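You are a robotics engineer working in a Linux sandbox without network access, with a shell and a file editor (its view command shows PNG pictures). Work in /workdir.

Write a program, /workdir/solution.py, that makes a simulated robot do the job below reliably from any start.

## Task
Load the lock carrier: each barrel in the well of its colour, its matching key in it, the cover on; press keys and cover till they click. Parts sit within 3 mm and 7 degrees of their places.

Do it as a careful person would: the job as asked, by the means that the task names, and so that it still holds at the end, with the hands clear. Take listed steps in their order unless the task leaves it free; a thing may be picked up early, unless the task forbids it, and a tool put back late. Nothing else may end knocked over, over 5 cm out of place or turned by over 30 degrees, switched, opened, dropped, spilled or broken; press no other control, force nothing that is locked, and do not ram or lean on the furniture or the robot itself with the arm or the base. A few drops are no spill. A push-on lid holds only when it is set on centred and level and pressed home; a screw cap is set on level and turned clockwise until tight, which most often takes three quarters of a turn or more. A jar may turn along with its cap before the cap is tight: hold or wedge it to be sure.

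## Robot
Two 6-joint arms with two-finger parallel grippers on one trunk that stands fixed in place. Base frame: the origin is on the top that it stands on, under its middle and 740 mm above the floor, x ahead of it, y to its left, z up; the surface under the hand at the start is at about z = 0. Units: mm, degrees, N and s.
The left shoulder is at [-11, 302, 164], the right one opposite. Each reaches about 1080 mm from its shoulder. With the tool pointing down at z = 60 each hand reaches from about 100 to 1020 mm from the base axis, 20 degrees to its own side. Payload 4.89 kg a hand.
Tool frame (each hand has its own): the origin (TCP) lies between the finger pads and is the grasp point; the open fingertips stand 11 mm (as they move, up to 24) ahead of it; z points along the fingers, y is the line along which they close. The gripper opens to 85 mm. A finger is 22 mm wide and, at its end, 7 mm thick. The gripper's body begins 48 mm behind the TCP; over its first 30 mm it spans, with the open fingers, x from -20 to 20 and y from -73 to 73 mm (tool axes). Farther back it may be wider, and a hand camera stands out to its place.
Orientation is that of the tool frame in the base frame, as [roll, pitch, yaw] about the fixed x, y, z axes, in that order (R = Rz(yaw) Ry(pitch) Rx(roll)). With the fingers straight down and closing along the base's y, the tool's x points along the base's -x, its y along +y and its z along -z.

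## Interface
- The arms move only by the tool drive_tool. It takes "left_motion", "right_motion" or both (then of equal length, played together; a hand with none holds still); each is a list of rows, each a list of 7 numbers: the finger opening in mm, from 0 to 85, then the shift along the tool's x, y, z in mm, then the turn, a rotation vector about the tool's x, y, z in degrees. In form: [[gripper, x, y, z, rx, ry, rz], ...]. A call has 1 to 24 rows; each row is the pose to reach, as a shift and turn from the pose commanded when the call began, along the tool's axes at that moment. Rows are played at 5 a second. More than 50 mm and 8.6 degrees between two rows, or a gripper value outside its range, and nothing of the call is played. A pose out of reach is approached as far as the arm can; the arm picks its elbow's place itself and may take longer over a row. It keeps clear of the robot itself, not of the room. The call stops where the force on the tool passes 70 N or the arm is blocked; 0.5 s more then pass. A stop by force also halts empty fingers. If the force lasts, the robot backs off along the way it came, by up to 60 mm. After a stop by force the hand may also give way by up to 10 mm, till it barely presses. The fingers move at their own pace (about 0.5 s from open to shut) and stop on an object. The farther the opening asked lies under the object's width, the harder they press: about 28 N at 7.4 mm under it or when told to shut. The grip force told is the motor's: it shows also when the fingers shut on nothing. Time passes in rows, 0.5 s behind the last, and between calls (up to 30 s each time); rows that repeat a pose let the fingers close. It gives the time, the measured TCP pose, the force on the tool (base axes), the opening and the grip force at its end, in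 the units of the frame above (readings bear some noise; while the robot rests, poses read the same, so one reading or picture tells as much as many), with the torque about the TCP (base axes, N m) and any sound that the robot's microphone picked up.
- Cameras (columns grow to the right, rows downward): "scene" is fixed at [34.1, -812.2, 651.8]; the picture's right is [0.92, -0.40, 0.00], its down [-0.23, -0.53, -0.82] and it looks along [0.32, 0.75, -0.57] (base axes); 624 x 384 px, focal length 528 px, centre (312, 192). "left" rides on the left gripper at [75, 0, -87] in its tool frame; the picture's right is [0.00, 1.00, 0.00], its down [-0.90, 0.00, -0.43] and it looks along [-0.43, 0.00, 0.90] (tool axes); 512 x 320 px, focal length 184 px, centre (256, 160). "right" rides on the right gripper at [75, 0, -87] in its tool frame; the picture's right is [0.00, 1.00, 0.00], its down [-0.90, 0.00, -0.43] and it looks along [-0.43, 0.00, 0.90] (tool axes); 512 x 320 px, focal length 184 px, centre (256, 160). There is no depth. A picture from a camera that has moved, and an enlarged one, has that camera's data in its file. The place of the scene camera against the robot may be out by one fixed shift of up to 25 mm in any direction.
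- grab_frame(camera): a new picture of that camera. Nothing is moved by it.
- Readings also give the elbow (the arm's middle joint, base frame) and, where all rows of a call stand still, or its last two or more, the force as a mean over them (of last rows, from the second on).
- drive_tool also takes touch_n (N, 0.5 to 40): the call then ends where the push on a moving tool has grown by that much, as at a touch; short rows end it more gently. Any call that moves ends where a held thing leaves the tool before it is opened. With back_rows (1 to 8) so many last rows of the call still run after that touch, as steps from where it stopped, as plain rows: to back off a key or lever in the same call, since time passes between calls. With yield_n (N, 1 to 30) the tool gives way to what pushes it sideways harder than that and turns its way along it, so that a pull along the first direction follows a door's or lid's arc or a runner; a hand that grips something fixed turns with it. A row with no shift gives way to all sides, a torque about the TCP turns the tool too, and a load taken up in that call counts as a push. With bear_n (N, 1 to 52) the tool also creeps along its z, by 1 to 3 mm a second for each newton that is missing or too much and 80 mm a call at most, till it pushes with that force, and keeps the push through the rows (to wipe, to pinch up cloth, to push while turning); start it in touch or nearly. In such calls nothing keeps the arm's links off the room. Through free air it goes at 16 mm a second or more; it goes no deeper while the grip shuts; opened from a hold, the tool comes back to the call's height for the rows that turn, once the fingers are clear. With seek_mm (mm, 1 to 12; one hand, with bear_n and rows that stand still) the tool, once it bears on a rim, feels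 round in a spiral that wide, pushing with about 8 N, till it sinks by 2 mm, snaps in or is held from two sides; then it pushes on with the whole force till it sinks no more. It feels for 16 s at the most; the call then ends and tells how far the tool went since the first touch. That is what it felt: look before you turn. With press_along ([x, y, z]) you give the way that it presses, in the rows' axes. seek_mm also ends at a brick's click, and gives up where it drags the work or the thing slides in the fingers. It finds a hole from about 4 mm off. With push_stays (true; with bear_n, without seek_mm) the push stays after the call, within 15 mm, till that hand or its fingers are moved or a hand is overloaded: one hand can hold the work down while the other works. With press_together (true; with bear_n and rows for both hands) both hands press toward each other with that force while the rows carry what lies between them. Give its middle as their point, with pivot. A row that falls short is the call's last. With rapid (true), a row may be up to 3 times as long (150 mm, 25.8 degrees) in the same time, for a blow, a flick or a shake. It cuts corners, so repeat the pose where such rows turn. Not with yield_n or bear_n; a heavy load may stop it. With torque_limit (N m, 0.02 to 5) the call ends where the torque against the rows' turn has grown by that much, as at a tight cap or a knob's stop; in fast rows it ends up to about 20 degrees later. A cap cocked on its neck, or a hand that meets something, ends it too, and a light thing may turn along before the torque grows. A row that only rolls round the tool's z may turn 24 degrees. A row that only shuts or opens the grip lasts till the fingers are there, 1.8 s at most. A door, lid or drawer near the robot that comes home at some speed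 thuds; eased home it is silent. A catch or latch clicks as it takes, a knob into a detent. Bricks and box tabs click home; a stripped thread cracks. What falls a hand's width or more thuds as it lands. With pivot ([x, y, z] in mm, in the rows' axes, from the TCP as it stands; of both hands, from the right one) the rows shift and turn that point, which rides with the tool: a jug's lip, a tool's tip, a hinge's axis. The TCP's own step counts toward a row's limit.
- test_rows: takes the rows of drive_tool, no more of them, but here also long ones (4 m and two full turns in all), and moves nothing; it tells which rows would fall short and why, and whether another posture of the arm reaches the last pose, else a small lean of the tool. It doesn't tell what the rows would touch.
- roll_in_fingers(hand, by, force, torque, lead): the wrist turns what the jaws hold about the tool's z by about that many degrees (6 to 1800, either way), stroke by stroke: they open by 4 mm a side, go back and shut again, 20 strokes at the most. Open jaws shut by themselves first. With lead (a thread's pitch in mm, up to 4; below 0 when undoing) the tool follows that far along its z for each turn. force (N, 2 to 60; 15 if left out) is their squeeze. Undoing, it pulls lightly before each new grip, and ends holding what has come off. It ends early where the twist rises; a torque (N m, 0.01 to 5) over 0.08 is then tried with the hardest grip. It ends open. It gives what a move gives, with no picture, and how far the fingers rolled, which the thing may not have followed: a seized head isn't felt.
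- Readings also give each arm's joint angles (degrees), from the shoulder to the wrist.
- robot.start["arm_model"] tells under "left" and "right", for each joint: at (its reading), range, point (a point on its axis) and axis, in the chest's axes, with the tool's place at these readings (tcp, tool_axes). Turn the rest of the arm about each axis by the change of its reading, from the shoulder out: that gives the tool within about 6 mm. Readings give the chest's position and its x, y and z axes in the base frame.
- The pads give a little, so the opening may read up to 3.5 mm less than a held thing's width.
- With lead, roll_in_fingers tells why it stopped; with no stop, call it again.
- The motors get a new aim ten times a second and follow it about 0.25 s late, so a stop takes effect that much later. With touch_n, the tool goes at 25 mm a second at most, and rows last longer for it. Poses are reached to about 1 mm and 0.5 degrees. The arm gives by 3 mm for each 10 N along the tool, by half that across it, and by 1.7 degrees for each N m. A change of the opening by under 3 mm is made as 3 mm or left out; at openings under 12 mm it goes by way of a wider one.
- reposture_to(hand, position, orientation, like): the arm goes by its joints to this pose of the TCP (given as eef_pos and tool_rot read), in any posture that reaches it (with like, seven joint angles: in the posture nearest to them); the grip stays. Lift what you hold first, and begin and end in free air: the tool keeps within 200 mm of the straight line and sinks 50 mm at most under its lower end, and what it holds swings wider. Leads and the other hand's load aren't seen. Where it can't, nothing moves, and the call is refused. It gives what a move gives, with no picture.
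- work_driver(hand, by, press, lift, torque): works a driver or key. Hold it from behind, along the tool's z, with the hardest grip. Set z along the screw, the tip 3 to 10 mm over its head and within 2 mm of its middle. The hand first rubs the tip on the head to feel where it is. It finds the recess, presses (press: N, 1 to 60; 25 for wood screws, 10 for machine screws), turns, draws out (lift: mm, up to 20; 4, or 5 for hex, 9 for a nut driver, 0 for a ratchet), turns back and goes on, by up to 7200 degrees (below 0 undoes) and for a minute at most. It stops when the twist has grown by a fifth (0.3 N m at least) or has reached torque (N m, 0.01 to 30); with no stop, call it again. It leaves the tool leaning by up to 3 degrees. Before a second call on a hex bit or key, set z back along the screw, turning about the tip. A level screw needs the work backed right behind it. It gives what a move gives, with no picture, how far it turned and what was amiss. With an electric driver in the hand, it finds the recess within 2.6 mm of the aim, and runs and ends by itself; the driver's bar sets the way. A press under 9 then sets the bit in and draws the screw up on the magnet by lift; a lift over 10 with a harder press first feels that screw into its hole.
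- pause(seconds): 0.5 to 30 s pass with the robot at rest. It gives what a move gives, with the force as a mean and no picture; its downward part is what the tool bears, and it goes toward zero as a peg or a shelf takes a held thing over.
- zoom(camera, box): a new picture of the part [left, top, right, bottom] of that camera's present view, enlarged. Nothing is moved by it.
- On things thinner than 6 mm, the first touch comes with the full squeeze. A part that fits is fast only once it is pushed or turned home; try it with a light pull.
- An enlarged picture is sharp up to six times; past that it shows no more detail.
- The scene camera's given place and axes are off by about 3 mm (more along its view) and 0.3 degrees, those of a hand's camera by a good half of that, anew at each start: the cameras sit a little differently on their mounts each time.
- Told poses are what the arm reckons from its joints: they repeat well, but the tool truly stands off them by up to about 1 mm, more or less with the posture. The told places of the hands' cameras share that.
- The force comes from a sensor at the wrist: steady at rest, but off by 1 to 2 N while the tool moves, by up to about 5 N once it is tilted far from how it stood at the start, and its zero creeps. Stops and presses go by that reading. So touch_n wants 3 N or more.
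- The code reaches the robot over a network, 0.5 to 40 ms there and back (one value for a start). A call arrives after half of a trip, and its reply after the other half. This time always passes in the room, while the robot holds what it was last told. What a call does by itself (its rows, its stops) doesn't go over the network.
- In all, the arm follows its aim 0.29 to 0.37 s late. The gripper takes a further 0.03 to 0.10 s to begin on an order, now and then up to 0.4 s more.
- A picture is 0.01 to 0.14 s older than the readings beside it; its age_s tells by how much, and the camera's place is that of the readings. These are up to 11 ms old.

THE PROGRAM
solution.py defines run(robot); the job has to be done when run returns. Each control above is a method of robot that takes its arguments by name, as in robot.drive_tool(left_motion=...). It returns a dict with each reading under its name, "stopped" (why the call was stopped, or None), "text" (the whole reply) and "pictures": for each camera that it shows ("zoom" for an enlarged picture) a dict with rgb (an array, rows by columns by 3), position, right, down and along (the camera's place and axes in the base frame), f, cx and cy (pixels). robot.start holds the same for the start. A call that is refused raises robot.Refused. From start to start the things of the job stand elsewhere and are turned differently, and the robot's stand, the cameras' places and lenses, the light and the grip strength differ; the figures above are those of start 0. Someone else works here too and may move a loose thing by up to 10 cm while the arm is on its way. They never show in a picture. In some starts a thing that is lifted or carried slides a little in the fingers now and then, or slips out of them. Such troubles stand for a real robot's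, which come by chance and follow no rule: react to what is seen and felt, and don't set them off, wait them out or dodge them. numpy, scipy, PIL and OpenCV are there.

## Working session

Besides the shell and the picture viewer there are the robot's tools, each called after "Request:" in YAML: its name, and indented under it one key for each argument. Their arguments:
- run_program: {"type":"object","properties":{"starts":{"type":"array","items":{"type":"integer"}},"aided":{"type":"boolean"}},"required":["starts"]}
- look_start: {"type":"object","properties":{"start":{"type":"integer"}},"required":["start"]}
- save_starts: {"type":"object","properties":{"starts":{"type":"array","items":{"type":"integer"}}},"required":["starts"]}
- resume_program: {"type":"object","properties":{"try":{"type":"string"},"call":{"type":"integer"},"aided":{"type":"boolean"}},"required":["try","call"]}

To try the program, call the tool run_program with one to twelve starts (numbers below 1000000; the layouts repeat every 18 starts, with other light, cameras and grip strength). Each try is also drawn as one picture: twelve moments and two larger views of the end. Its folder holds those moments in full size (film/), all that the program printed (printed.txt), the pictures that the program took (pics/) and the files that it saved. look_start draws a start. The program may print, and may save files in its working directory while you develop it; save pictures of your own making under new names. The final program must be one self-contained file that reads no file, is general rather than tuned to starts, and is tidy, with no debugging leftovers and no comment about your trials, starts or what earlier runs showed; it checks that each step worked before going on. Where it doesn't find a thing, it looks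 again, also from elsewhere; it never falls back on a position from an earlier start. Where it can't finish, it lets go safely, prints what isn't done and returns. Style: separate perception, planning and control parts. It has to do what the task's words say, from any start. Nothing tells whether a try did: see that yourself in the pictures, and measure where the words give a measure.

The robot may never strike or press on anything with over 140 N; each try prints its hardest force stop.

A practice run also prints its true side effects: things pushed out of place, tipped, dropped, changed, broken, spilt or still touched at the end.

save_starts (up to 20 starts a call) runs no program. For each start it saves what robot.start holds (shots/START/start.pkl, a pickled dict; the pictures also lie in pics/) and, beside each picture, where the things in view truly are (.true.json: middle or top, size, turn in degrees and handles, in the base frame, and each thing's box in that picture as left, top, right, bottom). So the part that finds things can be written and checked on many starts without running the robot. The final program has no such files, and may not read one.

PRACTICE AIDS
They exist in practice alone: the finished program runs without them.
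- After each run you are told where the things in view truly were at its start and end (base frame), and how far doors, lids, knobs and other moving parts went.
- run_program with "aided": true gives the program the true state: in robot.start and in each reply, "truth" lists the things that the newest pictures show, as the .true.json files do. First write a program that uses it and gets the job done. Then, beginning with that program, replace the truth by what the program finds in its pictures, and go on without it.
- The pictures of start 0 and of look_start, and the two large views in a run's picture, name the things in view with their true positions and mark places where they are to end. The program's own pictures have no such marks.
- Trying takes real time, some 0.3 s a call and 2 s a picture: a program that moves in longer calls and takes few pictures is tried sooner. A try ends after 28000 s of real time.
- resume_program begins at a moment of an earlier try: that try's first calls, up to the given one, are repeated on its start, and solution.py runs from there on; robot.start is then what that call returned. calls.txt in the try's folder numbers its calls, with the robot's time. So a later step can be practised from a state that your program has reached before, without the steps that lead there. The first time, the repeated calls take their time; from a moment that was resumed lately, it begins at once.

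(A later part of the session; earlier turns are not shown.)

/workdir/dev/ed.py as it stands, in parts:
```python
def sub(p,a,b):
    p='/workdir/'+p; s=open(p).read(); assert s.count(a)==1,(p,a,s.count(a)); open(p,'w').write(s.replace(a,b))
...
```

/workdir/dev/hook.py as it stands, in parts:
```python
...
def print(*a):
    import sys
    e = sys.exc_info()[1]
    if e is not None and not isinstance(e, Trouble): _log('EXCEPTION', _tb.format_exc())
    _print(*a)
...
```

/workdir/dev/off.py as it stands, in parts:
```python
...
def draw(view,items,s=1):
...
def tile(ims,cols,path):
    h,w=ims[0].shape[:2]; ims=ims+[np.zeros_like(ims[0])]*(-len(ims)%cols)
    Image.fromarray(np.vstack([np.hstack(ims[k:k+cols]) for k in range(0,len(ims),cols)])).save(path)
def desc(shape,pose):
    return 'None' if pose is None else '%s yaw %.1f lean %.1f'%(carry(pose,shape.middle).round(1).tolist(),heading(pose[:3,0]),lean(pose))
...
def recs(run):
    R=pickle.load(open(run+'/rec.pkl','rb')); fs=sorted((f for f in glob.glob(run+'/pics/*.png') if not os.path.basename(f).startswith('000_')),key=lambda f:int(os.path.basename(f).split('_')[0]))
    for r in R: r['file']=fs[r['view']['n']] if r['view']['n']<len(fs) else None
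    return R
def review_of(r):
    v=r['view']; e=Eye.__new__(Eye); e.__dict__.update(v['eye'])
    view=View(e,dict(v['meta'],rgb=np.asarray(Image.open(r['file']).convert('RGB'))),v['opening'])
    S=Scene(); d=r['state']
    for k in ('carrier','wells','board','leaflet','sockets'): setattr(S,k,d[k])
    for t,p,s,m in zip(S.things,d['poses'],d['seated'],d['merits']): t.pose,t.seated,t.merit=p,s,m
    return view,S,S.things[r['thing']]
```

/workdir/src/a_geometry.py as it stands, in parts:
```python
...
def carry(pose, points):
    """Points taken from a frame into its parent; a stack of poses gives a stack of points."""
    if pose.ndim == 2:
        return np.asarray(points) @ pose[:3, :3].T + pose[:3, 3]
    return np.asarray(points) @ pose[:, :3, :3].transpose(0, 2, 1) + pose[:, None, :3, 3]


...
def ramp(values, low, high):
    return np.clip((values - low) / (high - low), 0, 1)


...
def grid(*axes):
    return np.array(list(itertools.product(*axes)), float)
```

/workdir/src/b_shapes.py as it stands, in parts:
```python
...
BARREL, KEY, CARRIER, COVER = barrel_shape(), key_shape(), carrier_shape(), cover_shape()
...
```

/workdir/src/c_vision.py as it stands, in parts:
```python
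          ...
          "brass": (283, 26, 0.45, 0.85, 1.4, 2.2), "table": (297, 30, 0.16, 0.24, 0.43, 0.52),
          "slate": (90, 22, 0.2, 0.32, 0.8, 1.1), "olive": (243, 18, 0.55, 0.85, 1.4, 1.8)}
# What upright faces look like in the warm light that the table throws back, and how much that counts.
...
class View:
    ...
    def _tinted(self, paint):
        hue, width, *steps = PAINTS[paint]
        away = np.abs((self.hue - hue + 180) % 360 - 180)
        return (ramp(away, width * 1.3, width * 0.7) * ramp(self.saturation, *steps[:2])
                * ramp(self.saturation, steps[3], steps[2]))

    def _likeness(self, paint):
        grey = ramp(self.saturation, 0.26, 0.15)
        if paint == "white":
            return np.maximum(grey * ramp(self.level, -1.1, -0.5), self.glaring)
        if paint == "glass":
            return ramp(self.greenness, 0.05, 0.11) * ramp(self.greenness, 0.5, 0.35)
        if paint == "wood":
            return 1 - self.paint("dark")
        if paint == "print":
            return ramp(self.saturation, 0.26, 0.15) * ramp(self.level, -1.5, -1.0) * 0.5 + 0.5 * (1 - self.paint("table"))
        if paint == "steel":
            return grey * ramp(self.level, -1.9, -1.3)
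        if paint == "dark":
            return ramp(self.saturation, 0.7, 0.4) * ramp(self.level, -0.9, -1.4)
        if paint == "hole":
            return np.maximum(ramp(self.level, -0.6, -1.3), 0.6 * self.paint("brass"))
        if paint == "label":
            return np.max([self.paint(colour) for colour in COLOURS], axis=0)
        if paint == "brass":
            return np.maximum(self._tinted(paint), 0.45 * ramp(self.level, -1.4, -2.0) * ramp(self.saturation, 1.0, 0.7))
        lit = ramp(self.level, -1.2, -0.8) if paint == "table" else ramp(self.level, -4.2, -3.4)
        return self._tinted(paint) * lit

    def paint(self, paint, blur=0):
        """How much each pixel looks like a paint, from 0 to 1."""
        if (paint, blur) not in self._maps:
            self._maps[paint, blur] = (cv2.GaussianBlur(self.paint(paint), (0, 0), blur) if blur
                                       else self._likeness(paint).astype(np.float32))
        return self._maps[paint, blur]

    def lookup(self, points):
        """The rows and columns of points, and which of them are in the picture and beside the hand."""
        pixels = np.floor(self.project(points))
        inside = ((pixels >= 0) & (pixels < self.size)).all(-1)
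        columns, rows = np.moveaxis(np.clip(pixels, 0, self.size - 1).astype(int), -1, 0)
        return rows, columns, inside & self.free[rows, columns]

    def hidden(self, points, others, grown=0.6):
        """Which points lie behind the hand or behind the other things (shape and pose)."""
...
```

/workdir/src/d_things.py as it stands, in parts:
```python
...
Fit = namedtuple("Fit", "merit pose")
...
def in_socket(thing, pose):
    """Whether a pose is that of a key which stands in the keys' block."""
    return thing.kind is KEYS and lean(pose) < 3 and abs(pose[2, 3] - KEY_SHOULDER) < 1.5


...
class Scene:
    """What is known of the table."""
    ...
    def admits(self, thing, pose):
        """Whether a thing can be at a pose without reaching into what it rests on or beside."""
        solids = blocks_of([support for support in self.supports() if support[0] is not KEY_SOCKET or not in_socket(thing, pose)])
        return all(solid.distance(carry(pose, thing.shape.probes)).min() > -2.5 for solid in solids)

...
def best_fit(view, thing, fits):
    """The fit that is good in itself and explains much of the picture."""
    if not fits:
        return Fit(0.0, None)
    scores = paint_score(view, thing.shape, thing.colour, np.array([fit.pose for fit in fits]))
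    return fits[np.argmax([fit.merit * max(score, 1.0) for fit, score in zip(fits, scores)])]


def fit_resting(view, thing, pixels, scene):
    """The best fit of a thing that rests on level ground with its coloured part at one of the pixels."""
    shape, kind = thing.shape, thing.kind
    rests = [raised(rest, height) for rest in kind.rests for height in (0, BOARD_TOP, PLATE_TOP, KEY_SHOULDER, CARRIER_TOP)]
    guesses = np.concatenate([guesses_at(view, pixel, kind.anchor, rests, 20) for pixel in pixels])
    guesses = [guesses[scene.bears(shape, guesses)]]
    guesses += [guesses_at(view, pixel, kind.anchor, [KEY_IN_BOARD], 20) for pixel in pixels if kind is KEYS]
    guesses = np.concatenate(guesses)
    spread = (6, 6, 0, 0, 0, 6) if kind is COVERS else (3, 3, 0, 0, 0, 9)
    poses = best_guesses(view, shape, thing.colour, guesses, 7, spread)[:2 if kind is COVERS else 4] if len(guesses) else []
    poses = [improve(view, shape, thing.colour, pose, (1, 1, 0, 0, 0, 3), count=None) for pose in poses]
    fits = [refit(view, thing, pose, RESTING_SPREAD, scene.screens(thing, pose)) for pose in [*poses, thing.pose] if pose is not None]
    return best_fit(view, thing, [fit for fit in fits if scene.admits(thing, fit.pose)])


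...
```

```bash
cd /workdir && cat src/g_hand.py src/h_lookout.py
```

```text
# ======================================================================================
# Control: the hands
# ======================================================================================

class Trouble(Exception):
    """A step did not work out."""


class OutOfReach(Trouble):
    """An arm cannot get to where it should."""


class HemmedIn(Trouble):
    """No hand can take a thing where it is."""


@contextlib.contextmanager
def blamed_on(hand, tool):
    """If what follows does not work out, the planner is to shun this pose of the hand."""
    try:
        yield
    except Trouble as trouble:
        hand.failures += [tool] * (2 if isinstance(trouble, OutOfReach) else 1)
        raise


class Hand:
    """An arm with its gripper and its camera.

    While it has a load, gripped is that thing's pose in the tool frame as it was taken, and held as it was last seen.
    """

    def __init__(self, robot, side):
        self.robot, self.side = robot, side
        self.linkage = Linkage(robot.start["arm_model"][side], robot.start["chest position"])
        self.clicks, self.working, self.failures = 0, True, []
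        self.load = self.gripped = self.held = None
        self._read(robot.start)
        self.aim, self.opening = self.tool, 85.0
        self.eye = Eye(robot.start["pictures"][side], self.tool)
        self.rest = self.linkage.resting()

    def _read(self, reply):
        turn = Rotation.from_euler("xyz", reply[f"{self.side}_tool_rot"], degrees=True)
        self.tool = frame(reply[f"{self.side}_eef_pos"], turn.as_matrix())
        self.width = reply[f"{self.side}_gripper_width"]
        self.clicks += any(word in str(reply.get("heard")) for word in ("snap", "click"))

    def _rows(self, poses):
        """Poses as rows, their rotation vectors running on without a jump."""
        rows, turn = [], np.zeros(3)
        for pose in poses:
            step = offset(self.aim, pose)
            turn = min(step[3:], step[3:] - 360 * unit(step[3:]), key=lambda option: np.linalg.norm(option - turn))
            rows.append([float(self.opening), *step[:3].tolist(), *turn.tolist()])
        return {f"{self.side}_motion": rows}

    def _drive(self, poses, **options):
        """One call. Gives why it was stopped, or None."""
        try:
            reply = self.robot.drive_tool(**self._rows(poses), **options)
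        except self.robot.Refused as refusal:
            raise Trouble(f"the {self.side} arm refused a move: {refusal}") from refusal
        self._read(reply)
        lag = offset(poses[-1], self.tool)
        followed = not reply["stopped"] and np.abs(lag).max() < 1.5
        self.aim = poses[-1] @ nudge(0.4 * lag) if followed else self.tool
        return reply["stopped"]

    def can_follow(self, poses, lead_in=()):
        """Whether the robot itself finds a way within reach, with a few poses that come before it."""
        picked = np.unique(np.linspace(0, len(poses) - 1, 24 - len(lead_in)).round().astype(int))
        try:
            return "fall short" not in self.robot.test_rows(**self._rows([*lead_in, *(poses[k] for k in picked)]))["text"]
        except self.robot.Refused:
            return True

    def choose(self, routes, lead_in=()):
        """The first of some routes that is within reach."""
        for route in itertools.islice(routes, 8):
            if self.can_follow(route, lead_in):
                return route
        raise OutOfReach(f"the {self.side} arm finds no way")

    def follow(self, waypoints, pace=1.0):
        """Move through free air."""
        fine = [self.aim]
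        for waypoint in waypoints:
            fine += between(fine[-1], waypoint, 8 * pace, 1.3 * pace)
        poses = [self.aim]
        for pose, following in zip(fine[1:], fine[2:]):
            if not is_near(poses[-1], following, 44 * pace, 7 * pace):
                poses.append(pose)
        poses = poses[1:] + [fine[-1]] * 3
        while poses:
            count = next((k for k, pose in enumerate(poses[:24]) if apart(self.aim, pose)[1] > 105), min(len(poses), 24))
            stopped = self._drive(poses[:count])
            if stopped:
                raise Trouble(f"the {self.side} arm {stopped}")
            if not is_near(self.tool, poses[count - 1], 12, 5):
                raise Trouble(f"the {self.side} arm fell short")
            poses = poses[count:]

    def feel(self, goal):
        """Move straight and slowly. Gives whether something was touched on the way."""
        poses = between(self.aim, goal, 4.0, 2.0)
        return any(self._drive(poses[first:first + 24], touch_n=4.0) for first in range(0, len(poses), 24))

    def press(self, force, **options):
        """Push straight down with a force."""
        downward = self.aim[:3, :3].T @ -Z
        self._drive([self.aim] * 6, bear_n=force, press_along=downward.tolist(), **options)

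    def grip(self, opening):
        self.opening = opening
        self._drive([self.aim] * 3)

    def _see(self, picture):
        view = View(self.eye, picture, self.width)
        self.tool = view.tool
        return view

    def overview(self, balance=False):
        """The camera's whole picture."""
        picture = self.robot.grab_frame(camera=self.side)["pictures"][self.side]
        if balance:
            self.eye.balance(picture)
        return self._see(picture)

    def view(self, point, span):
        """A picture enlarged about a point, so that its height covers about so many mm there."""
        local = carry(inverse(self.tool @ self.eye.mount), point)
        local[2] = max(local[2], 30.0)
        size = np.clip(round(span * self.eye.focal / local[2] / 5), 11, 64) * np.array([8, 5])
        corner = np.clip(np.round((PICTURE_SIZE - size) / 2 + self.eye.focal * local[:2] / local[2]), 0, PICTURE_SIZE - size)
        reply = self.robot.zoom(camera=self.side, box=[int(edge) for edge in (*corner, *(corner + size))])
        return self._see(reply["pictures"]["zoom"])


class Crew:
    """Both hands. One works while the other rests."""

    def __init__(self, robot, scene):
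        self.hands = [Hand(robot, side) for side in ("left", "right")]
        self.planner = Planner(scene, self.hands)

    def rise(self):
        """Lift the hands above everything on the table, before any of it is known, and draw them back from the bench."""
        for hand in self.hands:
            clear, high = (hoisted(hand.tool, hand_skin(85), LEAFLET_TOP + gap) for gap in (20, 50))
            hand.follow([clear], pace=0.5)
            hand.follow([shift(min(0.0, BENCH.low[0] - BENCH_GAP - high[0, 3]), 0, 0) @ high], pace=0.5)

    def by_readiness(self):
        return sorted(self.hands, key=lambda hand: not hand.working)

    def park(self, hand):
        if hand.working:
            self._go(hand, hand.rest, hand.opening)
            hand.working = False

    def travel(self, hand, goal, opening):
        """Bring a hand over the things to a pose."""
        for other in self.hands:
            if other is not hand:
                self.park(other)
        hand.working = True
        self._go(hand, goal, opening)

    def _go(self, hand, goal, opening):
        load = None if hand.load is None else load_points(hand.load.shape, hand.held)
        room = self.planner.room(hand, hand.load, as_it_is=True)
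        way = hand.choose(room.routes(hand.tool, goal, max(hand.width, opening), load))
        hand.opening = opening
        hand.follow(way)


# ======================================================================================
# Control: looking
# ======================================================================================

# Points of the table to look at from above, and the hand's heading there. The first three cover it.
STATIONS = [(340, -60, 0), (320, 190, 0), (320, -290, 0), (200, 100, 90), (200, -160, -90), (440, 300, 60),
            (440, -350, -60), (430, 0, 180), (280, 330, -60), (280, -380, 60), (300, 0, 90)]


class Lookout:
    """Takes the cameras to where they can see, and keeps the scene up to date."""

    def __init__(self, scene, crew):
        self.scene, self.crew = scene, crew

    def stand(self, hands, point, distance, slant, facing):
        """Bring the camera of one of the hands over a point. Gives that hand, or None."""
        for hand in hands:
            for tool in self.crew.planner.viewpoints(hand, point, distance, slant, facing)[:3]:
                with contextlib.suppress(Trouble):
                    self.crew.travel(hand, tool, hand.opening if hand.load else 85)
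                    return hand
        return None

    def overlook(self, x, y, facing):
        """Look down on a stretch of the table and see to the large things. Gives the hand that looks, or None."""
        scene, hand = self.scene, self.stand(self.crew.by_readiness(), (x, y, 0), 450, 9.5, facing)
        if hand is not None:
            wide = hand.overview(balance=True)
            self.review(wide)
            self.find_carrier(hand, wide)
            if scene.leaflet is None:
                scene.leaflet = search_leaflet(wide)
            if scene.board is None and scene.carrier is not None and hand.eye.calibrated:
                scene.board = search_board(wide, scene.carrier)
        return hand

    def visit(self, x, y, facing):
        """Search a stretch of the table for whatever is missing or unsure."""
        hand = self.overlook(x, y, facing)
        for side in (1, -1) if hand else ():
            self.identify(hand, hand.view((x, y, 0) + side * 105 * unit(hand.tool[:3, 0] * (1, 1, 0)), 290), SURE_FIT)

    def survey(self):
        """Find the carrier and all the things."""
        for station in STATIONS:
            hand = self.overlook(*station)
            if self.scene.carrier is not None:
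                break
        else:
            raise Trouble("the carrier is nowhere to be seen")
        self.calibrate(hand)
        for k, station in enumerate(STATIONS):
            if k < 3 or any(thing.pose is None for thing in self.scene.things):
                self.visit(*station)

    def find(self, thing, near):
        """Find a thing again that was last seen near a point."""
        if np.linalg.norm((near - self.scene.seats(thing)[0, :3, 3])[:2]) < 100 and self.look_at_seat(thing):
            return
        nearby = [(*near[:2], facing) for facing in (0, 100, -100)]
        for station in nearby + STATIONS:
            self.visit(*station)
            if thing.merit > SURE_FIT:
                return
        if thing.pose is None and not self.look_at_seat(thing):
            raise Trouble("it is nowhere to be seen")

    def look_at_seat(self, thing):
        """Whether a thing is seen in its seat from either long side of the carrier."""
        for turn in (0, 180):
            seat = self.scene.seats(thing)[0]
            point = carry(seat, thing.kind.anchor)
            hand = self.stand(self.crew.by_readiness(), point, 210, 40, heading(seat[:3, 1]) + turn)
            if hand is not None:
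                with contextlib.suppress(Trouble):
                    self.follow_carrier(hand, seat[:3, 3])
                    if self.in_seat(hand, thing):
                        return True
        return False

    def find_carrier(self, hand, wide):
        """Search a wide view for the carrier, unless it is where it was."""
        scene = self.scene
        if scene.carrier is not None:
            area, share = paint_share(wide, CARRIER, "label", scene.carrier)
            if area < 1500 or (share > 0.35 and not is_out_of_step(wide, scene.carrier, scene.wells, scene.others())):
                return
        rough = search_carrier(wide, scene.wells, scene.others())
        if rough is not None:
            close = hand.view(rough[:3, 3], 330)
            carrier = search_carrier(close, scene.wells, scene.others())
            wells = carrier is not None and (scene.wells or read_wells(close, carrier))
            if wells:
                scene.move_carrier(carrier)
                scene.wells = wells

    def review(self, wide):
        """Forget what a wide view shows to have been moved."""
        scene = self.scene
        for thing in scene.things:
            if thing.pose is not None and not thing.seated and is_gone(wide, thing, scene):
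                thing.forget()
        if scene.leaflet is not None and leaflet_shows(wide, scene.leaflet) is False:
            moved = search_leaflet(wide)
            scene.leaflet = scene.leaflet if moved is None else moved
        if scene.board is not None:
            area, share = paint_share(wide, BOARD, "dark", scene.board)
            moved = search_board(wide, scene.carrier) if area > 15000 and share < 0.7 else None
            if moved is not None and paint_share(wide, BOARD, "dark", moved)[1] > share + 0.12:
                scene.board = moved

    def identify(self, hand, view, enough):
        """Look closely at each unexplained patch that has the colour of a thing whose fit isn't good enough."""
        for colour in ("maroon", *COLOURS):
            things = [thing for thing in self.scene.things if thing.colour == colour and not thing.seated and thing is not hand.load]
            view.blank(colour, self.scene.fixtures(colour))
            for pixel in view.blobs(colour, 35, *things[0].kind.patch)[:10] if things else []:
                if any(thing.merit < enough for thing in things) and not self.scene.explains(view, pixel, colour, enough):
                    thing, fit = self.examine(hand, things, view.meet(pixel, 35))
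                    if fit.merit > max(FAIR_FIT, thing.merit):
                        self.scene.place(thing, fit)

    def examine(self, hand, things, point):
        """Which of some things of one colour fits best about a point, and that fit."""
        kind, colour = things[0].kind, things[0].colour
        view = hand.view(point, kind.search_span)
        view.blank(colour, self.scene.fixtures(colour))
        pixels = [pixel for pixel in view.blobs(colour, point[2], *kind.patch)
                  if np.linalg.norm(view.meet(pixel, point[2]) - point) < 0.25 * kind.search_span][:3]
        return max(((thing, recognise(view, thing, pixels, self.scene)) for thing in things), key=lambda pair: pair[1].merit)

    def inspect(self, hand, thing):
        """From just above a thing: measure it, and see that its neighbours are where they were."""
        point = carry(thing.pose, thing.kind.anchor)
        wide = hand.overview()
        self.review(wide)
        self.find_carrier(hand, wide)
        self.identify(hand, wide, FAIR_FIT)
        point = point if thing.pose is None else carry(thing.pose, thing.kind.anchor)
        fit = self.examine(hand, [thing], point)[1]
        if fit.merit < FAIR_FIT:
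            thing.forget()
            raise Trouble("it is no longer where it was")
        self.scene.place(thing, fit)

    def calibrate(self, hand):
        """Learn how a camera sits on its mount from three views of the carrier."""
        scene = self.scene
        for turn in (0, 25, -25):
            if hand.eye.calibrated:
                return
            views = []
            for facing in (-80, 0, 80):
                if self.stand([hand], scene.carrier[:3, 3], 270, 15, facing + turn):
                    if not views:
                        self.find_carrier(hand, hand.overview(balance=True))
                    views.append(hand.view(scene.carrier[:3, 3], 240))
            if len(views) > 1:
                error, carrier, mismatch = calibrate(views, scene.carrier, scene.others())
                if mismatch < 0.35:
                    hand.eye.error, hand.eye.calibrated = error, True
                    scene.move_carrier(on_floor(carrier))

    @staticmethod
    def in_hand(hand):
        """Measure how the load lies in the fingers. Where it is hard to see, the grasp itself has to tell."""
        thing = hand.load
        view = hand.view(carry(hand.tool @ hand.gripped, thing.kind.held_point), thing.kind.held_span)
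        fit, slid = fit_held(view, thing, hand.gripped)
        hand.held = inverse(view.tool) @ fit.pose if fit.merit > FAIR_FIT else hand.gripped
        if slid and fit.merit > FINE_FIT:
            hand.gripped = hand.held

    def follow_carrier(self, hand, point):
        """Measure the carrier round a point, and search for it if it is not where it was."""
        scene, view = self.scene, hand.view(point, 130)
        others = scene.others(hand.load) + ([(hand.load.shape, hand.tool @ hand.held)] if hand.load else [])
        carrier = follow_carrier(view, scene.carrier, scene.wells, others)
        if carrier is None:
            carrier = search_carrier(hand.overview(), scene.wells, others)
        for facing in (0, 60, -60):
            if carrier is None and self.stand([hand], scene.carrier[:3, 3], 400, 0, facing):
                carrier = search_carrier(hand.view(scene.carrier[:3, 3], 420), scene.wells, scene.others(hand.load))
        if carrier is None:
            raise Trouble("the carrier is no longer where it was")
        scene.move_carrier(carrier)

    def in_seat(self, hand, thing):
        """Whether a thing is seen in its seat from where the hand is."""
        view = hand.view(carry(self.scene.seats(thing)[0], thing.kind.anchor), thing.kind.held_span)
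        fit = fit_seated(view, thing, self.scene)
        self.scene.place(thing, fit)
        if fit.merit < (FAIR_FIT if thing.clicked else SEATED_FIT) or not self.scene.sits(thing, ENTERED):
            thing.forget()
        return thing.pose is not None
```

```bash
cd /workdir && cat src/i_job.py; cat dev/hook.py; cat dev/t25.py; cat dev/off.py
```

```text
# ======================================================================================
# Control: taking, placing and pressing
# ======================================================================================

LOW_HOVER = 27.0
SEEK_WIDTHS = (3, 4, 5)
# The forces that are tried in turn till a thing clicks: while it is held, and with the fingertips.
HELD_PRESSES = {"barrel": (), "key": (14, 24, 34), "cover": (14, 24, 34, 48)}
FINGER_PRESSES = {"barrel": (15,), "key": (15, 30, 42, 52), "cover": (15, 30, 42, 52)}
EASED_PRESS = 2


class Worker:
    """The skills of the job."""

    def __init__(self, scene, crew, lookout):
        self.scene, self.crew, self.lookout, self.planner = scene, crew, lookout, crew.planner

    def approach(self, thing, plan):
        """Bring a hand just above a thing, measured from there. Gives the move that the plan then has for it."""
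        hand = None
        for _ in range(6):
            move = plan(thing)
            if move is None:
                raise HemmedIn("no hand can take it where it is")
            above = backed(thing.pose @ move.grasp, LOOK_BACK)
            if move.hand is hand and is_near(hand.tool, above, 25, 16):
                return move
            hand = move.hand
            self.lookout.calibrate(hand)
            with blamed_on(hand, backed(above, -LOOK_BACK)):
                self.crew.travel(hand, above, move.opening)
            self.lookout.inspect(hand, thing)
        raise Trouble("it does not keep still")

    def rehearse(self, thing, move):
        """Ask the robot, before the thing is touched, whether the whole move is within reach."""
        hand, tool, lift = move.hand, thing.pose @ move.grasp, self.planner.lifting(thing, thing.pose, move)
        with blamed_on(hand, tool):
            hand.choose([[backed(tool, LOOK_BACK), tool, *lift]])
        with blamed_on(hand, move.goal @ move.grasp):
            hand.choose(self.planner.carrying(thing, thing.pose, move), [tool, *lift[1:]])

    def take(self, thing, move):
        """Grip a thing and lift it clear."""
        hand, pose, tool = move.hand, thing.pose, thing.pose @ move.grasp
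        hand.opening, lift = move.opening, self.planner.lifting(thing, pose, move)
        thing.forget()
        with blamed_on(hand, tool):
            hand.follow([backed(tool, LOOK_BACK), backed(tool, 32)], pace=0.6)
            blocked = hand.feel(tool) and not is_near(hand.tool, tool, 3, 3)
            if not blocked:
                hand.grip(0)
            if blocked or abs(hand.width - move.width + 1) > 3:
                hand.grip(move.opening)
                hand.follow([backed(tool, LOOK_BACK)], pace=0.5)
                raise Trouble("the fingers did not get hold of it")
        hand.load = thing
        hand.gripped = hand.held = inverse(hand.tool) @ pose
        hand.follow(lift[:1], pace=0.25)
        hand.follow(lift[1:], pace=0.6)
        self.check_grip(hand, move)

    @staticmethod
    def has_hold(hand, move):
        return hand.width > move.width - 4

    def check_grip(self, hand, move):
        if not self.has_hold(hand, move):
            raise Trouble("it slipped out of the fingers")

    def hover(self, hand, move):
        """Bring the load over its goal: high up if it comes from afar, else just over it. Gives whether it is low."""
        tool = move.goal @ inverse(hand.held)
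        over = raised(tool, hand.tool[2, 3] - tool[2, 3])
        low = is_near(hand.tool, over, 14, 16)
        with blamed_on(hand, tool):
            if low:
                hand.follow([over], pace=0.5)
                if hand.feel(raised(tool, LOW_HOVER)):
                    hand.follow([raised(hand.aim, 30)], pace=0.5)
                    self.check_grip(hand, move)
                    raise Trouble("it met something on the way down")
            else:
                self.carry_over(hand, move)
        self.check_grip(hand, move)
        return low

    def carry_over(self, hand, move):
        """Bring the load to high over its goal."""
        points = np.r_[hand_skin(round(move.width)), swept(load_points(hand.load.shape, hand.held))]
        self.crew.travel(hand, hoisted(move.goal @ inverse(hand.held), points, CRUISING_HEIGHTS[0]), 0)

    def line_up(self, hand, move):
        """Carry the load till it hangs just over its goal, both measured there. Gives the move as it then stands."""
        for count in range(8):
            low, before = self.hover(hand, move), move.goal @ inverse(hand.held)
            if count < 5:
                self.lookout.in_hand(hand)
            if move.home:
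                self.lookout.follow_carrier(hand, move.goal[:3, 3])
            move = self.planner.onward(hand, move)
            if move is None:
                raise Trouble("it cannot be set down as it lies in the fingers")
            tool = move.goal @ inverse(hand.held)
            if low and is_near(before, tool, 2.5, 3) and is_near(hand.tool, raised(tool, LOW_HOVER), 5, 4):
                hand.follow([raised(tool, LOW_HOVER)], pace=0.3)
                return move
        raise Trouble("it does not keep still")

    def deliver(self, hand, move):
        """Lower the load onto its spot or into its seat. Gives the move as it then stands."""
        for width in SEEK_WIDTHS:
            move = self.line_up(hand, move)
            tool = move.goal @ inverse(hand.held)
            hand.feel(raised(tool, -6))
            self.check_grip(hand, move)
            if move.home and (hand.tool - tool)[2, 3] > ENTERED:
                hand.press(8, seek_mm=width)
            if not move.home or (hand.tool - tool)[2, 3] <= ENTERED:
                return move
            hand.follow([raised(hand.aim, LOW_HOVER + 4 - (hand.tool - tool)[2, 3])], pace=0.3)
        hand.failures.append(tool)
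        raise Trouble("it does not go in")

    @staticmethod
    def press_home(hand, thing, forces, clicks):
        """Press harder and harder till more than so many clicks have been heard."""
        for force in forces:
            if hand.clicks == clicks:
                hand.press(force)
        if forces:
            hand.press(EASED_PRESS)
        thing.clicked = hand.clicks > clicks

    @staticmethod
    def let_go(hand, move):
        """Open the fingers and draw them back. What was to go home has yet to be seen there."""
        thing, hand.load = hand.load, None
        thing.pose = None if move.home else hand.tool @ hand.held
        hand.grip(opening_for(move.width, LEAVING_PLAY))
        hand.follow([backed(hand.aim, 25)], pace=0.25)
        hand.follow([backed(hand.aim, LOOK_BACK - 25)], pace=0.6)

    def put_down(self, hand, move):
        """Be rid of the load gently: on an open spot if that can be, else on whatever is under it."""
        with contextlib.suppress(Trouble):
            aside = self.planner.aside(hand, move) if self.has_hold(hand, move) else None
            if aside is not None:
                self.carry_over(hand, aside)
                move = aside
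        if self.has_hold(hand, move):
            hand.feel(raised(hand.tool, -hand.tool[2, 3]))
        if self.has_hold(hand, move):
            self.let_go(hand, move)
        hand.load = None

    def transfer(self, thing, plan):
        """Make one move with a thing. If that fails with the thing in the fingers, it is put down."""
        move = self.approach(thing, plan)
        self.rehearse(thing, move)
        hand, clicks = move.hand, move.hand.clicks
        try:
            self.take(thing, move)
            move = self.deliver(hand, move)
            self.press_home(hand, thing, HELD_PRESSES[thing.kind.name] if move.home else (), clicks)
            self.check_grip(hand, move)
            self.let_go(hand, move)
        finally:
            if hand.load:
                self.put_down(hand, move)
        if move.home and not self.lookout.in_seat(hand, thing):
            raise Trouble("it is not seen in its place")

    def make_room(self, thing):
        """Move the nearest loose neighbour of a thing out of the way."""
        point = carry(thing.pose, thing.shape.middle)
        loose = [other for other in self.scene.things if other is not thing and other.pose is not None and not other.seated]
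        for other in sorted(loose, key=lambda other: other.distance(point, other.pose)):
            if other.distance(point, other.pose) < NEIGHBOURHOOD:
                with contextlib.suppress(HemmedIn):
                    self.transfer(other, lambda neighbour: self.planner.clearing(neighbour, point))
                    return

    def push(self, thing):
        """Press a thing that sits in its seat home with the shut fingers."""
        top = carry(thing.pose, (0, 0, thing.shape.corners[:, 2].max()))
        tools = np.array([frame(top) @ spin(Z, heading(thing.pose[:3, 0]) + yaw) @ DOWN @ spin(Y, tilt) @ shift(0, 0, -fingertip(0))
                          for yaw, tilt in grid(range(0, 360, 90), (0, -15, 15))])
        for hand in self.crew.by_readiness():
            costs = stance_costs(self.planner.room(hand, thing), tools, 0, 0, 1.0) + sight_costs(hand, tools)
            if np.isfinite(costs).any():
                break
        else:
            raise Trouble("no hand can press it")
        tool, clicks = tools[costs.argmin()], hand.clicks
        self.crew.travel(hand, raised(tool, 25), 0)
        hand.feel(raised(tool, -6))
        self.press_home(hand, thing, FINGER_PRESSES[thing.kind.name], clicks)
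        thing.pushes += 1
        hand.follow([raised(hand.aim, 25), backed(tool, LOOK_BACK)], pace=0.5)
        hand.grip(40)
        if not self.lookout.in_seat(hand, thing):
            raise Trouble("it is not seen in its place")


# ======================================================================================
# The job
# ======================================================================================

ROUNDS, ATTEMPTS = 4, 12
MISHAPS = (Trouble, ArithmeticError, LookupError, TypeError, ValueError, cv2.error)


class Job:
    """Barrels, keys and cover, each in its turn and checked before the next."""

    def __init__(self, robot):
        self.scene = Scene()
        self.crew = Crew(robot, self.scene)
        self.lookout = Lookout(self.scene, self.crew)
        self.worker = Worker(self.scene, self.crew, self.lookout)

    def is_home(self, thing):
        """Whether a thing is seen in its seat and has clicked, or is seen all the way down and needs no more pressing."""
        if thing.pose is None:
            return False
        return self.scene.sits(thing, ENTERED) if thing.clicked else (
            self.scene.sits(thing, 3.0) and (thing.kind is BARRELS or thing.pushes >= 2))

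    def advance(self, thing):
        """Find a thing, move it or press it, whichever is due."""
        if thing.pose is None:
            self.lookout.find(thing, self.crew.by_readiness()[0].tool[:3, 3])
        elif self.scene.sits(thing, ENTERED) and thing.pushes < 3:
            self.worker.push(thing)
        else:
            thing.clicked, thing.pushes = False, 0
            self.worker.transfer(thing, self.crew.planner.plan)

    def free(self, thing):
        """Start afresh with a thing that had to wait: look at it anew, and make room round it if need be."""
        for hand in self.crew.hands:
            hand.failures.clear()
        if thing.pose is not None:
            place = thing.pose[:3, 3]
            thing.forget()
            self.lookout.find(thing, place)
            if not self.scene.sits(thing, ENTERED) and self.crew.planner.plan(thing) is None:
                self.worker.make_room(thing)

    def load(self, thing, again):
        """Try to get a thing home. One that is hemmed in waits till the others of its kind have been taken."""
        for attempt in range(ATTEMPTS):
            try:
                (self.free if again and attempt == 0 else self.advance)(thing)
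            except MISHAPS as mishap:
                print(f"{thing.name}: {mishap}")
                if isinstance(mishap, HemmedIn):
                    return
            if self.is_home(thing):
                thing.seated = True
                return

    def do(self):
        self.crew.rise()
        self.lookout.survey()
        for kind in (BARRELS, KEYS, COVERS):
            things = [thing for thing in self.scene.things if thing.kind is kind]
            for turn, thing in itertools.product(range(ROUNDS), things):
                if not thing.seated:
                    self.load(thing, again=turn > 0)
            if not all(thing.seated for thing in things):
                raise Trouble(f"a {kind.name} could not be put in its place")

    def finish(self):
        """Take the hands away and tell what is not done."""
        for hand in self.crew.hands:
            with contextlib.suppress(Trouble):
                self.crew.park(hand)
        left = [thing.name for thing in self.scene.things if not thing.seated]
        silent = [thing.name for thing in self.scene.things if thing.seated and thing.kind is not BARRELS and not thing.clicked]
        if left:
            print("Not done:", ", ".join(left))
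        if silent:
            print("Pressed home, but no click was heard:", ", ".join(silent))
        if not left and not silent:
            print("The carrier is loaded.")


def run(robot):
    job = Job(robot)
    try:
        job.do()
    except MISHAPS as mishap:
        print(f"Giving up: {mishap}")
    finally:
        job.finish()


# ---- development logging ----
import time as _time, pickle as _pickle, traceback as _tb
_LOG = []; _S = dict(calls=0, t=0, truth={}, cpu=_time.process_time())
def _log(*a):
    _LOG.append('[%d t%.0f] ' % (_S['calls'], _S['t']) + ' '.join(str(x) for x in a))
    with open('log.txt', 'a') as f: f.write(_LOG[-1] + '\n')
def _r(v, n=1): return np.round(np.asarray(v, float), n).tolist()
def _d(shape, pose): return 'None' if pose is None else '%s yaw %.0f lean %.0f' % (_r(carry(pose, shape.middle)), heading(pose[:3, 0]), lean(pose))
def _wrap(cls, name, after):
    f = getattr(cls, name)
    def g(self, *a, **k):
        pre = getattr(self, 'aim', None); t0 = _time.process_time()
        r = f(self, *a, **k); _S['dt'] = _time.process_time() - t0; _S['pre'] = pre; after(self, r, *a, **k); return r
    setattr(cls, name, g)
def _mv(m): return 'None' if m is None else '%s cost %.1f w %.0f home %s tilt-in-thing %.0f goal %s tool lean %.0f' % (m.hand.side, m.cost, m.width, m.home, 180 - lean(m.grasp), _r(m.goal[:3, 3], 0), 180 - lean(m.goal @ m.grasp))
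_wrap(Planner, 'plan', lambda s, r, th: _log('plan', th.name, _mv(r), 'cpu %.1f' % _S['dt']))
_wrap(Planner, 'onward', lambda s, r, h, m: _log('  onward', _mv(r)))
_wrap(Scene, 'place', lambda s, r, th, fit: _log('  place', th.name, '%.2f' % fit.merit, _d(th.shape, fit.pose),
      'seat', _r(offset(s.seat_near(th, fit.pose), fit.pose)) if apart(s.seat_near(th, fit.pose), fit.pose)[0] < 20 else '-'))
_wrap(Lookout, 'examine', lambda s, r, h, ths, p: r[1].merit < SURE_FIT and _log('  weak', r[0].name, '%.2f' % r[1].merit, _r(p, 0)))
_wrap(Lookout, 'visit', lambda s, r, *a, **k: _log('visited', a, 'board', _d(BOARD, s.scene.board), 'leaflet', None if s.scene.leaflet is None else _r(s.scene.leaflet[:2, 3], 0), 'missing', [t.name for t in s.scene.things if t.pose is None]))
_wrap(Hand, 'feel', lambda s, r, goal: _log('  feel', r, 'off', _r(s.tool[:3, 3] - goal[:3, 3]), 'rot', _r(offset(goal, s.tool)[3:]), 'f', _S['force'][s.side], 'w', s.width, 'clicks', s.clicks))
_wrap(Hand, 'press', lambda s, r, f, **k: _log('  press', f, k, 'moved', _r(s.tool[:3, 3] - _S['pre'][:3, 3]), 'f', _S['force'][s.side], 'clicks', s.clicks))
_wrap(Hand, 'grip', lambda s, r, o: _log('  grip', o, 'w', s.width, 'moved', _r(s.tool[:3, 3] - _S['pre'][:3, 3]), 'f', _S['force'][s.side]))
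_mc = Scene.move_carrier
def _move(s, p):
    if s.carrier is None or apart(s.carrier, p)[0] > 0.8: _log('  carrier', _d(CARRIER, p), '' if s.carrier is None else _r(offset(s.carrier, p)[[0, 1, 5]]))
    _mc(s, p)
Scene.move_carrier = _move
_fh = fit_held
def fit_held(view, thing, held):
    r = _fh(view, thing, held); pv = shift(0, 0, 15)
    _log('  held', thing.name, '%.2f' % r[0].merit, 'SLID' if r[1] else '', _r(offset(pv, inverse(view.tool) @ r[0].pose @ inverse(held) @ pv))); return r
_fc = follow_carrier
def follow_carrier(view, guess, wells, others):
    r = _fc(view, guess, wells, others)
    if r is None: _log('  follow_carrier failed')
    return r
_cal = calibrate
def calibrate(*a):
    r = _cal(*a); _log('  calibrate', len(a[0]), _r(r[0], 2), '%.2f' % r[2]); return r
_ig = is_gone
def is_gone(view, thing, scene):
    r = _ig(view, thing, scene)
    if r: _log('  GONE', thing.name, _r(own_areas(view, thing.shape, thing.colour, thing.pose), 0))
    return r
_ti = Trouble.__init__
def _tinit(s, m): _log('TROUBLE', m); _ti(s, m)
Trouble.__init__ = _tinit
def _dump(job, name):
    sc = job.scene
    _pickle.dump(dict(carrier=sc.carrier, wells=sc.wells, board=sc.board, leaflet=sc.leaflet, sockets=sc.sockets, poses=[t.pose for t in sc.things],
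                      eyes=[(h.eye.error, h.eye.cast) for h in job.crew.hands]), open(name, 'wb'))
_wrap(Lookout, 'survey', lambda s, r: _dump(s, 'scene.pkl'))
_REC = []
_vi = View.__init__
def _vinit(s, eye, picture, opening):
    _vi(s, eye, picture, opening)
    s.rec = dict(n=_S.get('pics', 0) - 1, meta={k: v for k, v in picture.items() if k != 'rgb'}, opening=opening, eye=dict(eye.__dict__), truth=_S['truth'], call=_S['calls'])
View.__init__ = _vinit
def _state(sc): return dict(carrier=sc.carrier, wells=sc.wells, board=sc.board, leaflet=sc.leaflet, sockets=dict(sc.sockets), poses=[t.pose for t in sc.things], seated=[t.seated for t in sc.things], merits=[t.merit for t in sc.things])
_ji = Job.__init__
def _jinit(s, robot): _ji(s, robot); _S['scene'] = s.scene
Job.__init__ = _jinit
def _true(view, thing):
    name = {'barrel': '%s lock barrel', 'key': '%s door key', 'cover': 'clear carrier cover%.0s'}[thing.kind.name] % thing.colour
    tr = view.rec['truth']; tr = tr if isinstance(tr, list) else list(tr.values()) if tr else []
    return next((t for t in tr if isinstance(t, dict) and t.get('name') == name), None)
def _record(name):
    f = globals()[name]
    def g(view, thing, *a, **k):
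        if _S.get('depth'): return f(view, thing, *a, **k)
        _S['depth'] = 1
        try: r = f(view, thing, *a, **k)
        finally: _S['depth'] = 0
        t = _true(view, thing); out = r; r = r[0] if name == 'fit_held' else r
        _REC.append(dict(what=name, view=view.rec, thing=_S['scene'].things.index(thing), arg=None if name == 'fit_seated' else a[0], fit=tuple(r), state=_state(_S['scene']), true=t))
        if t and r.pose is not None and r.merit > 0.25 and (name != 'recognise' or np.abs(carry(r.pose, thing.shape.middle) - t['centre']).max() < 60): _log('     ', name, 'error', _r(carry(r.pose, thing.shape.middle) - t['centre']), 'lean %.0f/%s' % (lean(r.pose), t.get('tilt')))
        return out
    globals()[name] = g
for _n in ('fit_held', 'recognise', 'fit_seated'): _record(_n)
_print = print
def print(*a):
    import sys
    e = sys.exc_info()[1]
    if e is not None and not isinstance(e, Trouble): _log('EXCEPTION', _tb.format_exc())
    _print(*a)
_run = run
def run(robot):
    class Spy:
        def __getattr__(s, n):
            f = getattr(robot, n)
            if not callable(f) or n == 'Refused': return f
            def g(**k):
                _S['calls'] += 1
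                r = f(**k); _S['t'] = r.get('t', _S['t'])
                _S['pics'] = _S.get('pics', 0) + len(r.get('pictures') or {})
                if 'left_force' in r: _S['force'] = {k: r.get(k + '_force') for k in ('left', 'right')}
                if r.get('truth'): _S['truth'] = r['truth']
                if r.get('stopped') and 'as much as was asked' not in r['stopped']: _log('  STOPPED', r['stopped'][:150])
                if n == 'test_rows' and 'fall short' in r['text']: _log('  test_rows', r['text'][:170])
                if r.get('heard'): _log('  heard', r['heard'])
                for line in r.get('text', '').splitlines():
                    if 'leant' in line or 'trunk or arm' in line and line != _S.get('lean'): _log('  LEANT', line); _S['lean'] = line
                return r
            return g
    try: _run(Spy())
    except Exception: _log(_tb.format_exc()); raise
    finally: _pickle.dump(_REC, open('rec.pkl', 'wb'))
    print('calls', _S['calls'], 'cpu %.0f' % (_time.process_time() - _S['cpu']))
exec(open('/workdir/dev/off.py').read())
ims=[]; rows=[]
for run in sorted(glob.glob('runs/02[48]_*')):
    if not os.path.exists(run+'/rec.pkl'): continue
    T=[];F=[]
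    for r in recs(run):
        th=Scene().things[r['thing']]; p=r['fit'][1]
        if r['what']!='recognise' or r['fit'][0]<0.27 or r['file'] is None or not in_socket(th,p): continue
        true=p[1,3]<-150
        view,S,th=review_of(r)
        P=carry(p,np.r_[grid((-16,-10,10,16),(-16,-8,0,8,16),[0]),grid((-4,4),(-17,17),[0])])
        ro,co,seen=view.lookup(P); seen&=~view.hidden(P,[(KEY,p)],2.0)
        if seen.sum()<3: continue
        x=[np.median(a[ro,co][seen]) for a in (view.hue%360,view.saturation,view.level)]
        (T if true else F).append(x)
        if (run[-3:],r['view']['call']) in (('183',35),('181',47),('129',35)) or (true and len(T)==1 and len(ims)<9): ims.append(draw(view,[(KEY,p)]))
    for n,A in (('T',T),('F',F)):
        if A: A=np.array(A); print(run[5:],n,len(A),'hue',A[:,0].min().round(),A[:,0].max().round(),'sat',np.percentile(A[:,1],(0,50,100)).round(2),'lev',np.percentile(A[:,2],(0,50,100)).round(2))
tile(ims[:12],3,'/tmp/m.png')
import sys,time,json,glob,os; sys.path.insert(0,'/workdir/dev')
exec(''.join(open(f).read() for f in sorted(glob.glob('/workdir/src/[a-z]_*.py'))))
from tools import load
from PIL import Image
MOUNT=frame((75,0,-87),np.array([[0,1,0],[-.9026,0,-.4305],[-.4305,0,.9026]]).T)
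def mkeye(p):
    e=Eye(p,camera_pose(p)@inverse(MOUNT)); e.balance(p); return e
def draw(view,items,s=1):
    im=(np.clip(view.light,0,1)**(1/2.2)*255).astype('u1'); im=cv2.resize(im,None,fx=s,fy=s,interpolation=cv2.INTER_CUBIC)
    for shape,pose in items:
        if pose is None: continue
        sh=shape.visible_edges(carry(inverse(pose),view.position))
        P=shape.edge_points[sh]
        if shape is COVER: P=np.r_[P,np.concatenate([np.linspace(a,b,40) for a,b,_,_ in COVER.solids[1].edges()])]
        for u,v in view.project(carry(pose,P))*s:
            if 0<=u<im.shape[1] and 0<=v<im.shape[0]: im[int(v),int(u)]=(255,0,255)
    return im
def tile(ims,cols,path):
    h,w=ims[0].shape[:2]; ims=ims+[np.zeros_like(ims[0])]*(-len(ims)%cols)
    Image.fromarray(np.vstack([np.hstack(ims[k:k+cols]) for k in range(0,len(ims),cols)])).save(path)
def desc(shape,pose):
    return 'None' if pose is None else '%s yaw %.1f lean %.1f'%(carry(pose,shape.middle).round(1).tolist(),heading(pose[:3,0]),lean(pose))
import pickle
def recs(run):
    R=pickle.load(open(run+'/rec.pkl','rb')); fs=sorted((f for f in glob.glob(run+'/pics/*.png') if not os.path.basename(f).startswith('000_')),key=lambda f:int(os.path.basename(f).split('_')[0]))
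    for r in R: r['file']=fs[r['view']['n']] if r['view']['n']<len(fs) else None
    return R
def review_of(r):
    v=r['view']; e=Eye.__new__(Eye); e.__dict__.update(v['eye'])
    view=View(e,dict(v['meta'],rgb=np.asarray(Image.open(r['file']).convert('RGB'))),v['opening'])
    S=Scene(); d=r['state']
    for k in ('carrier','wells','board','leaflet','sockets'): setattr(S,k,d[k])
    for t,p,s,m in zip(S.things,d['poses'],d['seated'],d['merits']): t.pose,t.seated,t.merit=p,s,m
    return view,S,S.things[r['thing']]
```

```bash
cd /workdir && cat dev/ed.py && cat > /tmp/e.py <<'EOF'
exec(open('dev/ed.py').read())
sub('src/c_vision.py','''          "slate": (90, 22, 0.2, 0.32, 0.8, 1.1), "olive": (243, 18, 0.55, 0.85, 1.4, 1.8)}''',
'''          "slate": (90, 22, 0.2, 0.32, 0.8, 1.1), "olive": (243, 18, 0.55, 0.85, 1.4, 1.8),
          "pine": (290, 30, 0.36, 0.46, 0.9, 1.2)}
# How bright a paint has to be (rising from, to), as a logarithm and against the table.
LEVELS = {"table": (-1.2, -0.8), "pine": (-0.35, -0.05)}''')
sub('src/c_vision.py','''        lit = ramp(self.level, -1.2, -0.8) if paint == "table" else ramp(self.level, -4.2, -3.4)
        return self._tinted(paint) * lit
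''','''        return self._tinted(paint) * ramp(self.level, *LEVELS.get(paint, (-4.2, -3.4)))
''')
sub('src/d_things.py','''def fit_resting(view''','''def credible(view, thing, fit):
    """A fit marked down if it has a key stand in the keys' block where no pine shows round it."""
    if not in_socket(thing, fit.pose):
        return fit
    points = carry(fit.pose, grid((-16, -10, 10, 16), range(-16, 17, 8), [0]))
    rows, columns, seen = view.lookup(points)
    seen &= ~view.hidden(points, [(KEY, fit.pose)], 2.0)
    pine = np.median(view.paint("pine")[rows, columns][seen]) if seen.any() else 0.0
    return Fit(fit.merit * (0.5 + 0.5 * pine), fit.pose)


def fit_resting(view''')
sub('src/d_things.py','''    return best_fit(view, thing, [fit for fit in fits if scene.admits(thing, fit.pose)])''',
'''    return best_fit(view, thing, [credible(view, thing, fit) for fit in fits if scene.admits(thing, fit.pose)])''')
EOF
python /tmp/e.py
cat > dev/t26.py <<'EOF'
exec(open('/workdir/dev/off.py').read())
for run in sorted(glob.glob('runs/02[3-8]_*')):
    if not os.path.exists(run+'/rec.pkl'): continue
    T=[];F=[]
    for r in recs(run):
        th=Scene().things[r['thing']]; p=r['fit'][1]
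        if r['what']!='recognise' or r['fit'][0]<0.27 or r['file'] is None or not in_socket(th,p): continue
        true=p[1,3]<-150
        view,S,th=review_of(r)
        k=credible(view,th,Fit(1.0,p)).merit
        (T if true else F).append((k,r['fit'][0]*k))
    print(run[5:], 'true n',len(T), np.round(np.min(T,0),2) if T else '', 'false', np.round(F,2).tolist())
EOF
python dev/t26.py
```

```text
def sub(p,a,b):
    p='/workdir/'+p; s=open(p).read(); assert s.count(a)==1,(p,a,s.count(a)); open(p,'w').write(s.replace(a,b))
def span(p,a,b,new):
    "replace from the start of a up to (not including) b"
    p='/workdir/'+p; s=open(p).read(); assert s.count(a)==1,(p,a,s.count(a)); i=s.index(a); j=len(s) if b is None else s.index(b,i); open(p,'w').write(s[:i]+new+s[j:])
024_start129 true n 6 [1.   0.54] false [[0.5, 0.16], [0.5, 0.16], [0.5, 0.15], [0.5, 0.15], [0.5, 0.2], [0.5, 0.18], [0.5, 0.22], [0.5, 0.14]]
024_start133 true n 12 [1.  0.4] false [[0.5, 0.17], [0.5, 0.18], [0.5, 0.16]]
024_start134 true n 12 [1.   0.48] false [[0.5, 0.15], [0.5, 0.16], [0.5, 0.14], [0.5, 0.17]]
024_start135 true n 14 [1.   0.28] false [[0.5, 0.14], [0.5, 0.2], [0.5, 0.16]]
024_start137 true n 12 [1.   0.54] false [[0.5, 0.16], [0.5, 0.16], [0.5, 0.17]]
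024_start140 true n 12 [1.   0.51] false [[0.5, 0.16], [0.5, 0.17]]
024_start142 true n 12 [1.   0.52] false [[0.5, 0.17], [0.5, 0.19], [0.5, 0.14], [0.5, 0.14]]
024_start143 true n 12 [1.   0.55] false [[0.5, 0.16], [0.5, 0.14], [0.5, 0.2]]
026_start144 true n 16 [1.  0.5] false [[0.5, 0.15], [0.5, 0.16], [0.5, 0.15], [0.5, 0.14], [0.5, 0.14]]
026_start146 true n 17 [1.   0.53] false [[0.5, 0.17], [0.5, 0.15], [0.5, 0.16], [0.5, 0.16], [0.5, 0.15]]
026_start148 true n 16 [1.   0.61] false [[0.5, 0.17], [0.5, 0.15], [0.5, 0.14], [0.5, 0.16]]
026_start155 true n 17 [1.   0.49] false [[0.5, 0.16], [0.5, 0.15], [0.5, 0.15], [0.5, 0.17], [0.5, 0.18], [0.5, 0.15], [0.5, 0.25], [0.5, 0.22], [0.5, 0.24], [0.5, 0.2], [0.5, 0.22], [0.5, 0.27], [0.5, 0.28], [0.5, 0.28], [0.5, 0.26], [0.5, 0.26], [0.5, 0.28], [0.5, 0.27], [0.5, 0.28], [0.5, 0.27], [0.5, 0.28], [0.5, 0.28], [0.5, 0.32], [0.5, 0.21], [0.5, 0.28], [0.5, 0.22]]
027_start166 true n 18 [1.   0.62] false [[0.5, 0.16], [0.5, 0.14], [0.5, 0.17], [0.5, 0.17], [0.5, 0.14]]
027_start173 true n 17 [1.   0.55] false [[0.5, 0.16], [0.5, 0.16], [0.5, 0.14], [0.5, 0.19], [0.5, 0.17], [0.5, 0.16]]
028_start180 true n 12 [1.  0.5] false [[0.5, 0.14], [0.5, 0.15]]
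028_start181 true n 12 [1.   0.53] false [[0.5, 0.16], [0.5, 0.14], [0.5, 0.17], [0.5, 0.14], [0.5, 0.21], [0.5, 0.2], [0.5, 0.18]]
028_start182 true n 12 [1.   0.57] false [[0.5, 0.14], [0.5, 0.16], [0.5, 0.16], [0.5, 0.14]]
028_start183 true n 14 [1.   0.54] false [[0.5, 0.16], [0.5, 0.15], [0.5, 0.16], [0.5, 0.2], [0.5, 0.17], [0.5, 0.24], [0.5, 0.23], [0.5, 0.17]]
028_start185 true n 12 [1.   0.57] false [[0.5, 0.16], [0.5, 0.14]]
028_start186 true n 12 [1.   0.59] false [[0.5, 0.17], [0.5, 0.22], [0.5, 0.15], [0.5, 0.2], [0.5, 0.17]]
028_start190 true n 12 [1.   0.55] false [[0.5, 0.18], [0.5, 0.14], [0.5, 0.15], [0.5, 0.16], [0.5, 0.22]]
028_start191 true n 0  false []
028_start192 true n 12 [1.   0.53] false [[0.5, 0.14], [0.5, 0.16], [0.5, 0.17], [0.5, 0.2], [0.5, 0.14]]
028_start193 true n 12 [1.   0.57] false [[0.5, 0.16], [0.5, 0.14], [0.5, 0.14], [0.5, 0.2], [0.5, 0.19]]
028_start195 true n 12 [1.   0.63] false [[0.5, 0.21], [0.5, 0.16], [0.5, 0.16], [0.5, 0.15], [0.5, 0.18]]
028_start196 true n 12 [1.  0.6] false [[0.5, 0.16], [0.5, 0.16], [0.5, 0.21]]
```

```bash
cd /workdir && cat > /tmp/t.py <<'EOF'
exec(open('/workdir/dev/off.py').read())
run='runs/026_start155'; ims=[]
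for r in recs(run):
    th=Scene().things[r['thing']]; p=r['fit'][1]
    if r['what']!='recognise' or r['fit'][0]<0.43 or r['file'] is None or not in_socket(th,p) or p[1,3]<-150: continue
    view,S,th=review_of(r)
    print(r['view']['call'],th.name,round(r['fit'][0],2),desc(KEY,p))
    ims.append(draw(view,[(KEY,p)]))
tile(ims[::3][:6],3,'/tmp/m.png')
EOF
python /tmp/t.py; cat runs/026_start155/printed.txt | head
```

```text
390 yellow key 0.51 [265.9, -141.4, 32.0] yaw -119.5 lean 0.1
425 yellow key 0.43 [265.5, -143.0, 32.0] yaw -119.4 lean 0.1
435 yellow key 0.48 [265.7, -143.6, 32.0] yaw -118.8 lean 0.1
473 yellow key 0.45 [264.8, -142.9, 32.0] yaw -118.5 lean 0.0
482 yellow key 0.54 [265.3, -141.7, 32.0] yaw -118.9 lean 0.0
491 yellow key 0.56 [265.3, -141.6, 32.0] yaw -119.2 lean 0.0
500 yellow key 0.55 [265.6, -141.5, 32.0] yaw -119.2 lean 0.0
509 yellow key 0.53 [265.4, -142.0, 32.0] yaw -119.0 lean 0.1
518 yellow key 0.53 [265.5, -142.0, 32.0] yaw -118.8 lean 0.0
527 yellow key 0.56 [265.5, -141.9, 32.0] yaw 61.0 lean 0.0
536 yellow key 0.55 [265.0, -141.8, 32.0] yaw -118.8 lean 0.1
545 yellow key 0.55 [265.6, -141.7, 32.0] yaw -118.7 lean 0.1
554 yellow key 0.54 [265.2, -141.7, 32.0] yaw -118.8 lean 0.0
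563 yellow key 0.56 [265.4, -141.9, 32.0] yaw 60.9 lean 0.1
572 yellow key 0.55 [265.4, -141.8, 32.0] yaw -119.0 lean 0.0
599 yellow key 0.65 [329.5, -2.3, 32.0] yaw 0.5 lean 0.1
753 yellow key 0.55 [267.1, 24.6, 32.0] yaw -179.1 lean 0.0
758 yellow key 0.44 [263.0, 27.8, 32.0] yaw -178.4 lean 0.0
red barrel: no hand can take it where it is
green barrel: the fingers did not get hold of it
purple barrel: the fingers did not get hold of it
yellow key: it met something on the way down
yellow key: the fingers did not get hold of it
yellow key: the fingers did not get hold of it
yellow key: it does not keep still
yellow key: it does not keep still
yellow key: it does not keep still
yellow key: it does not keep still
```

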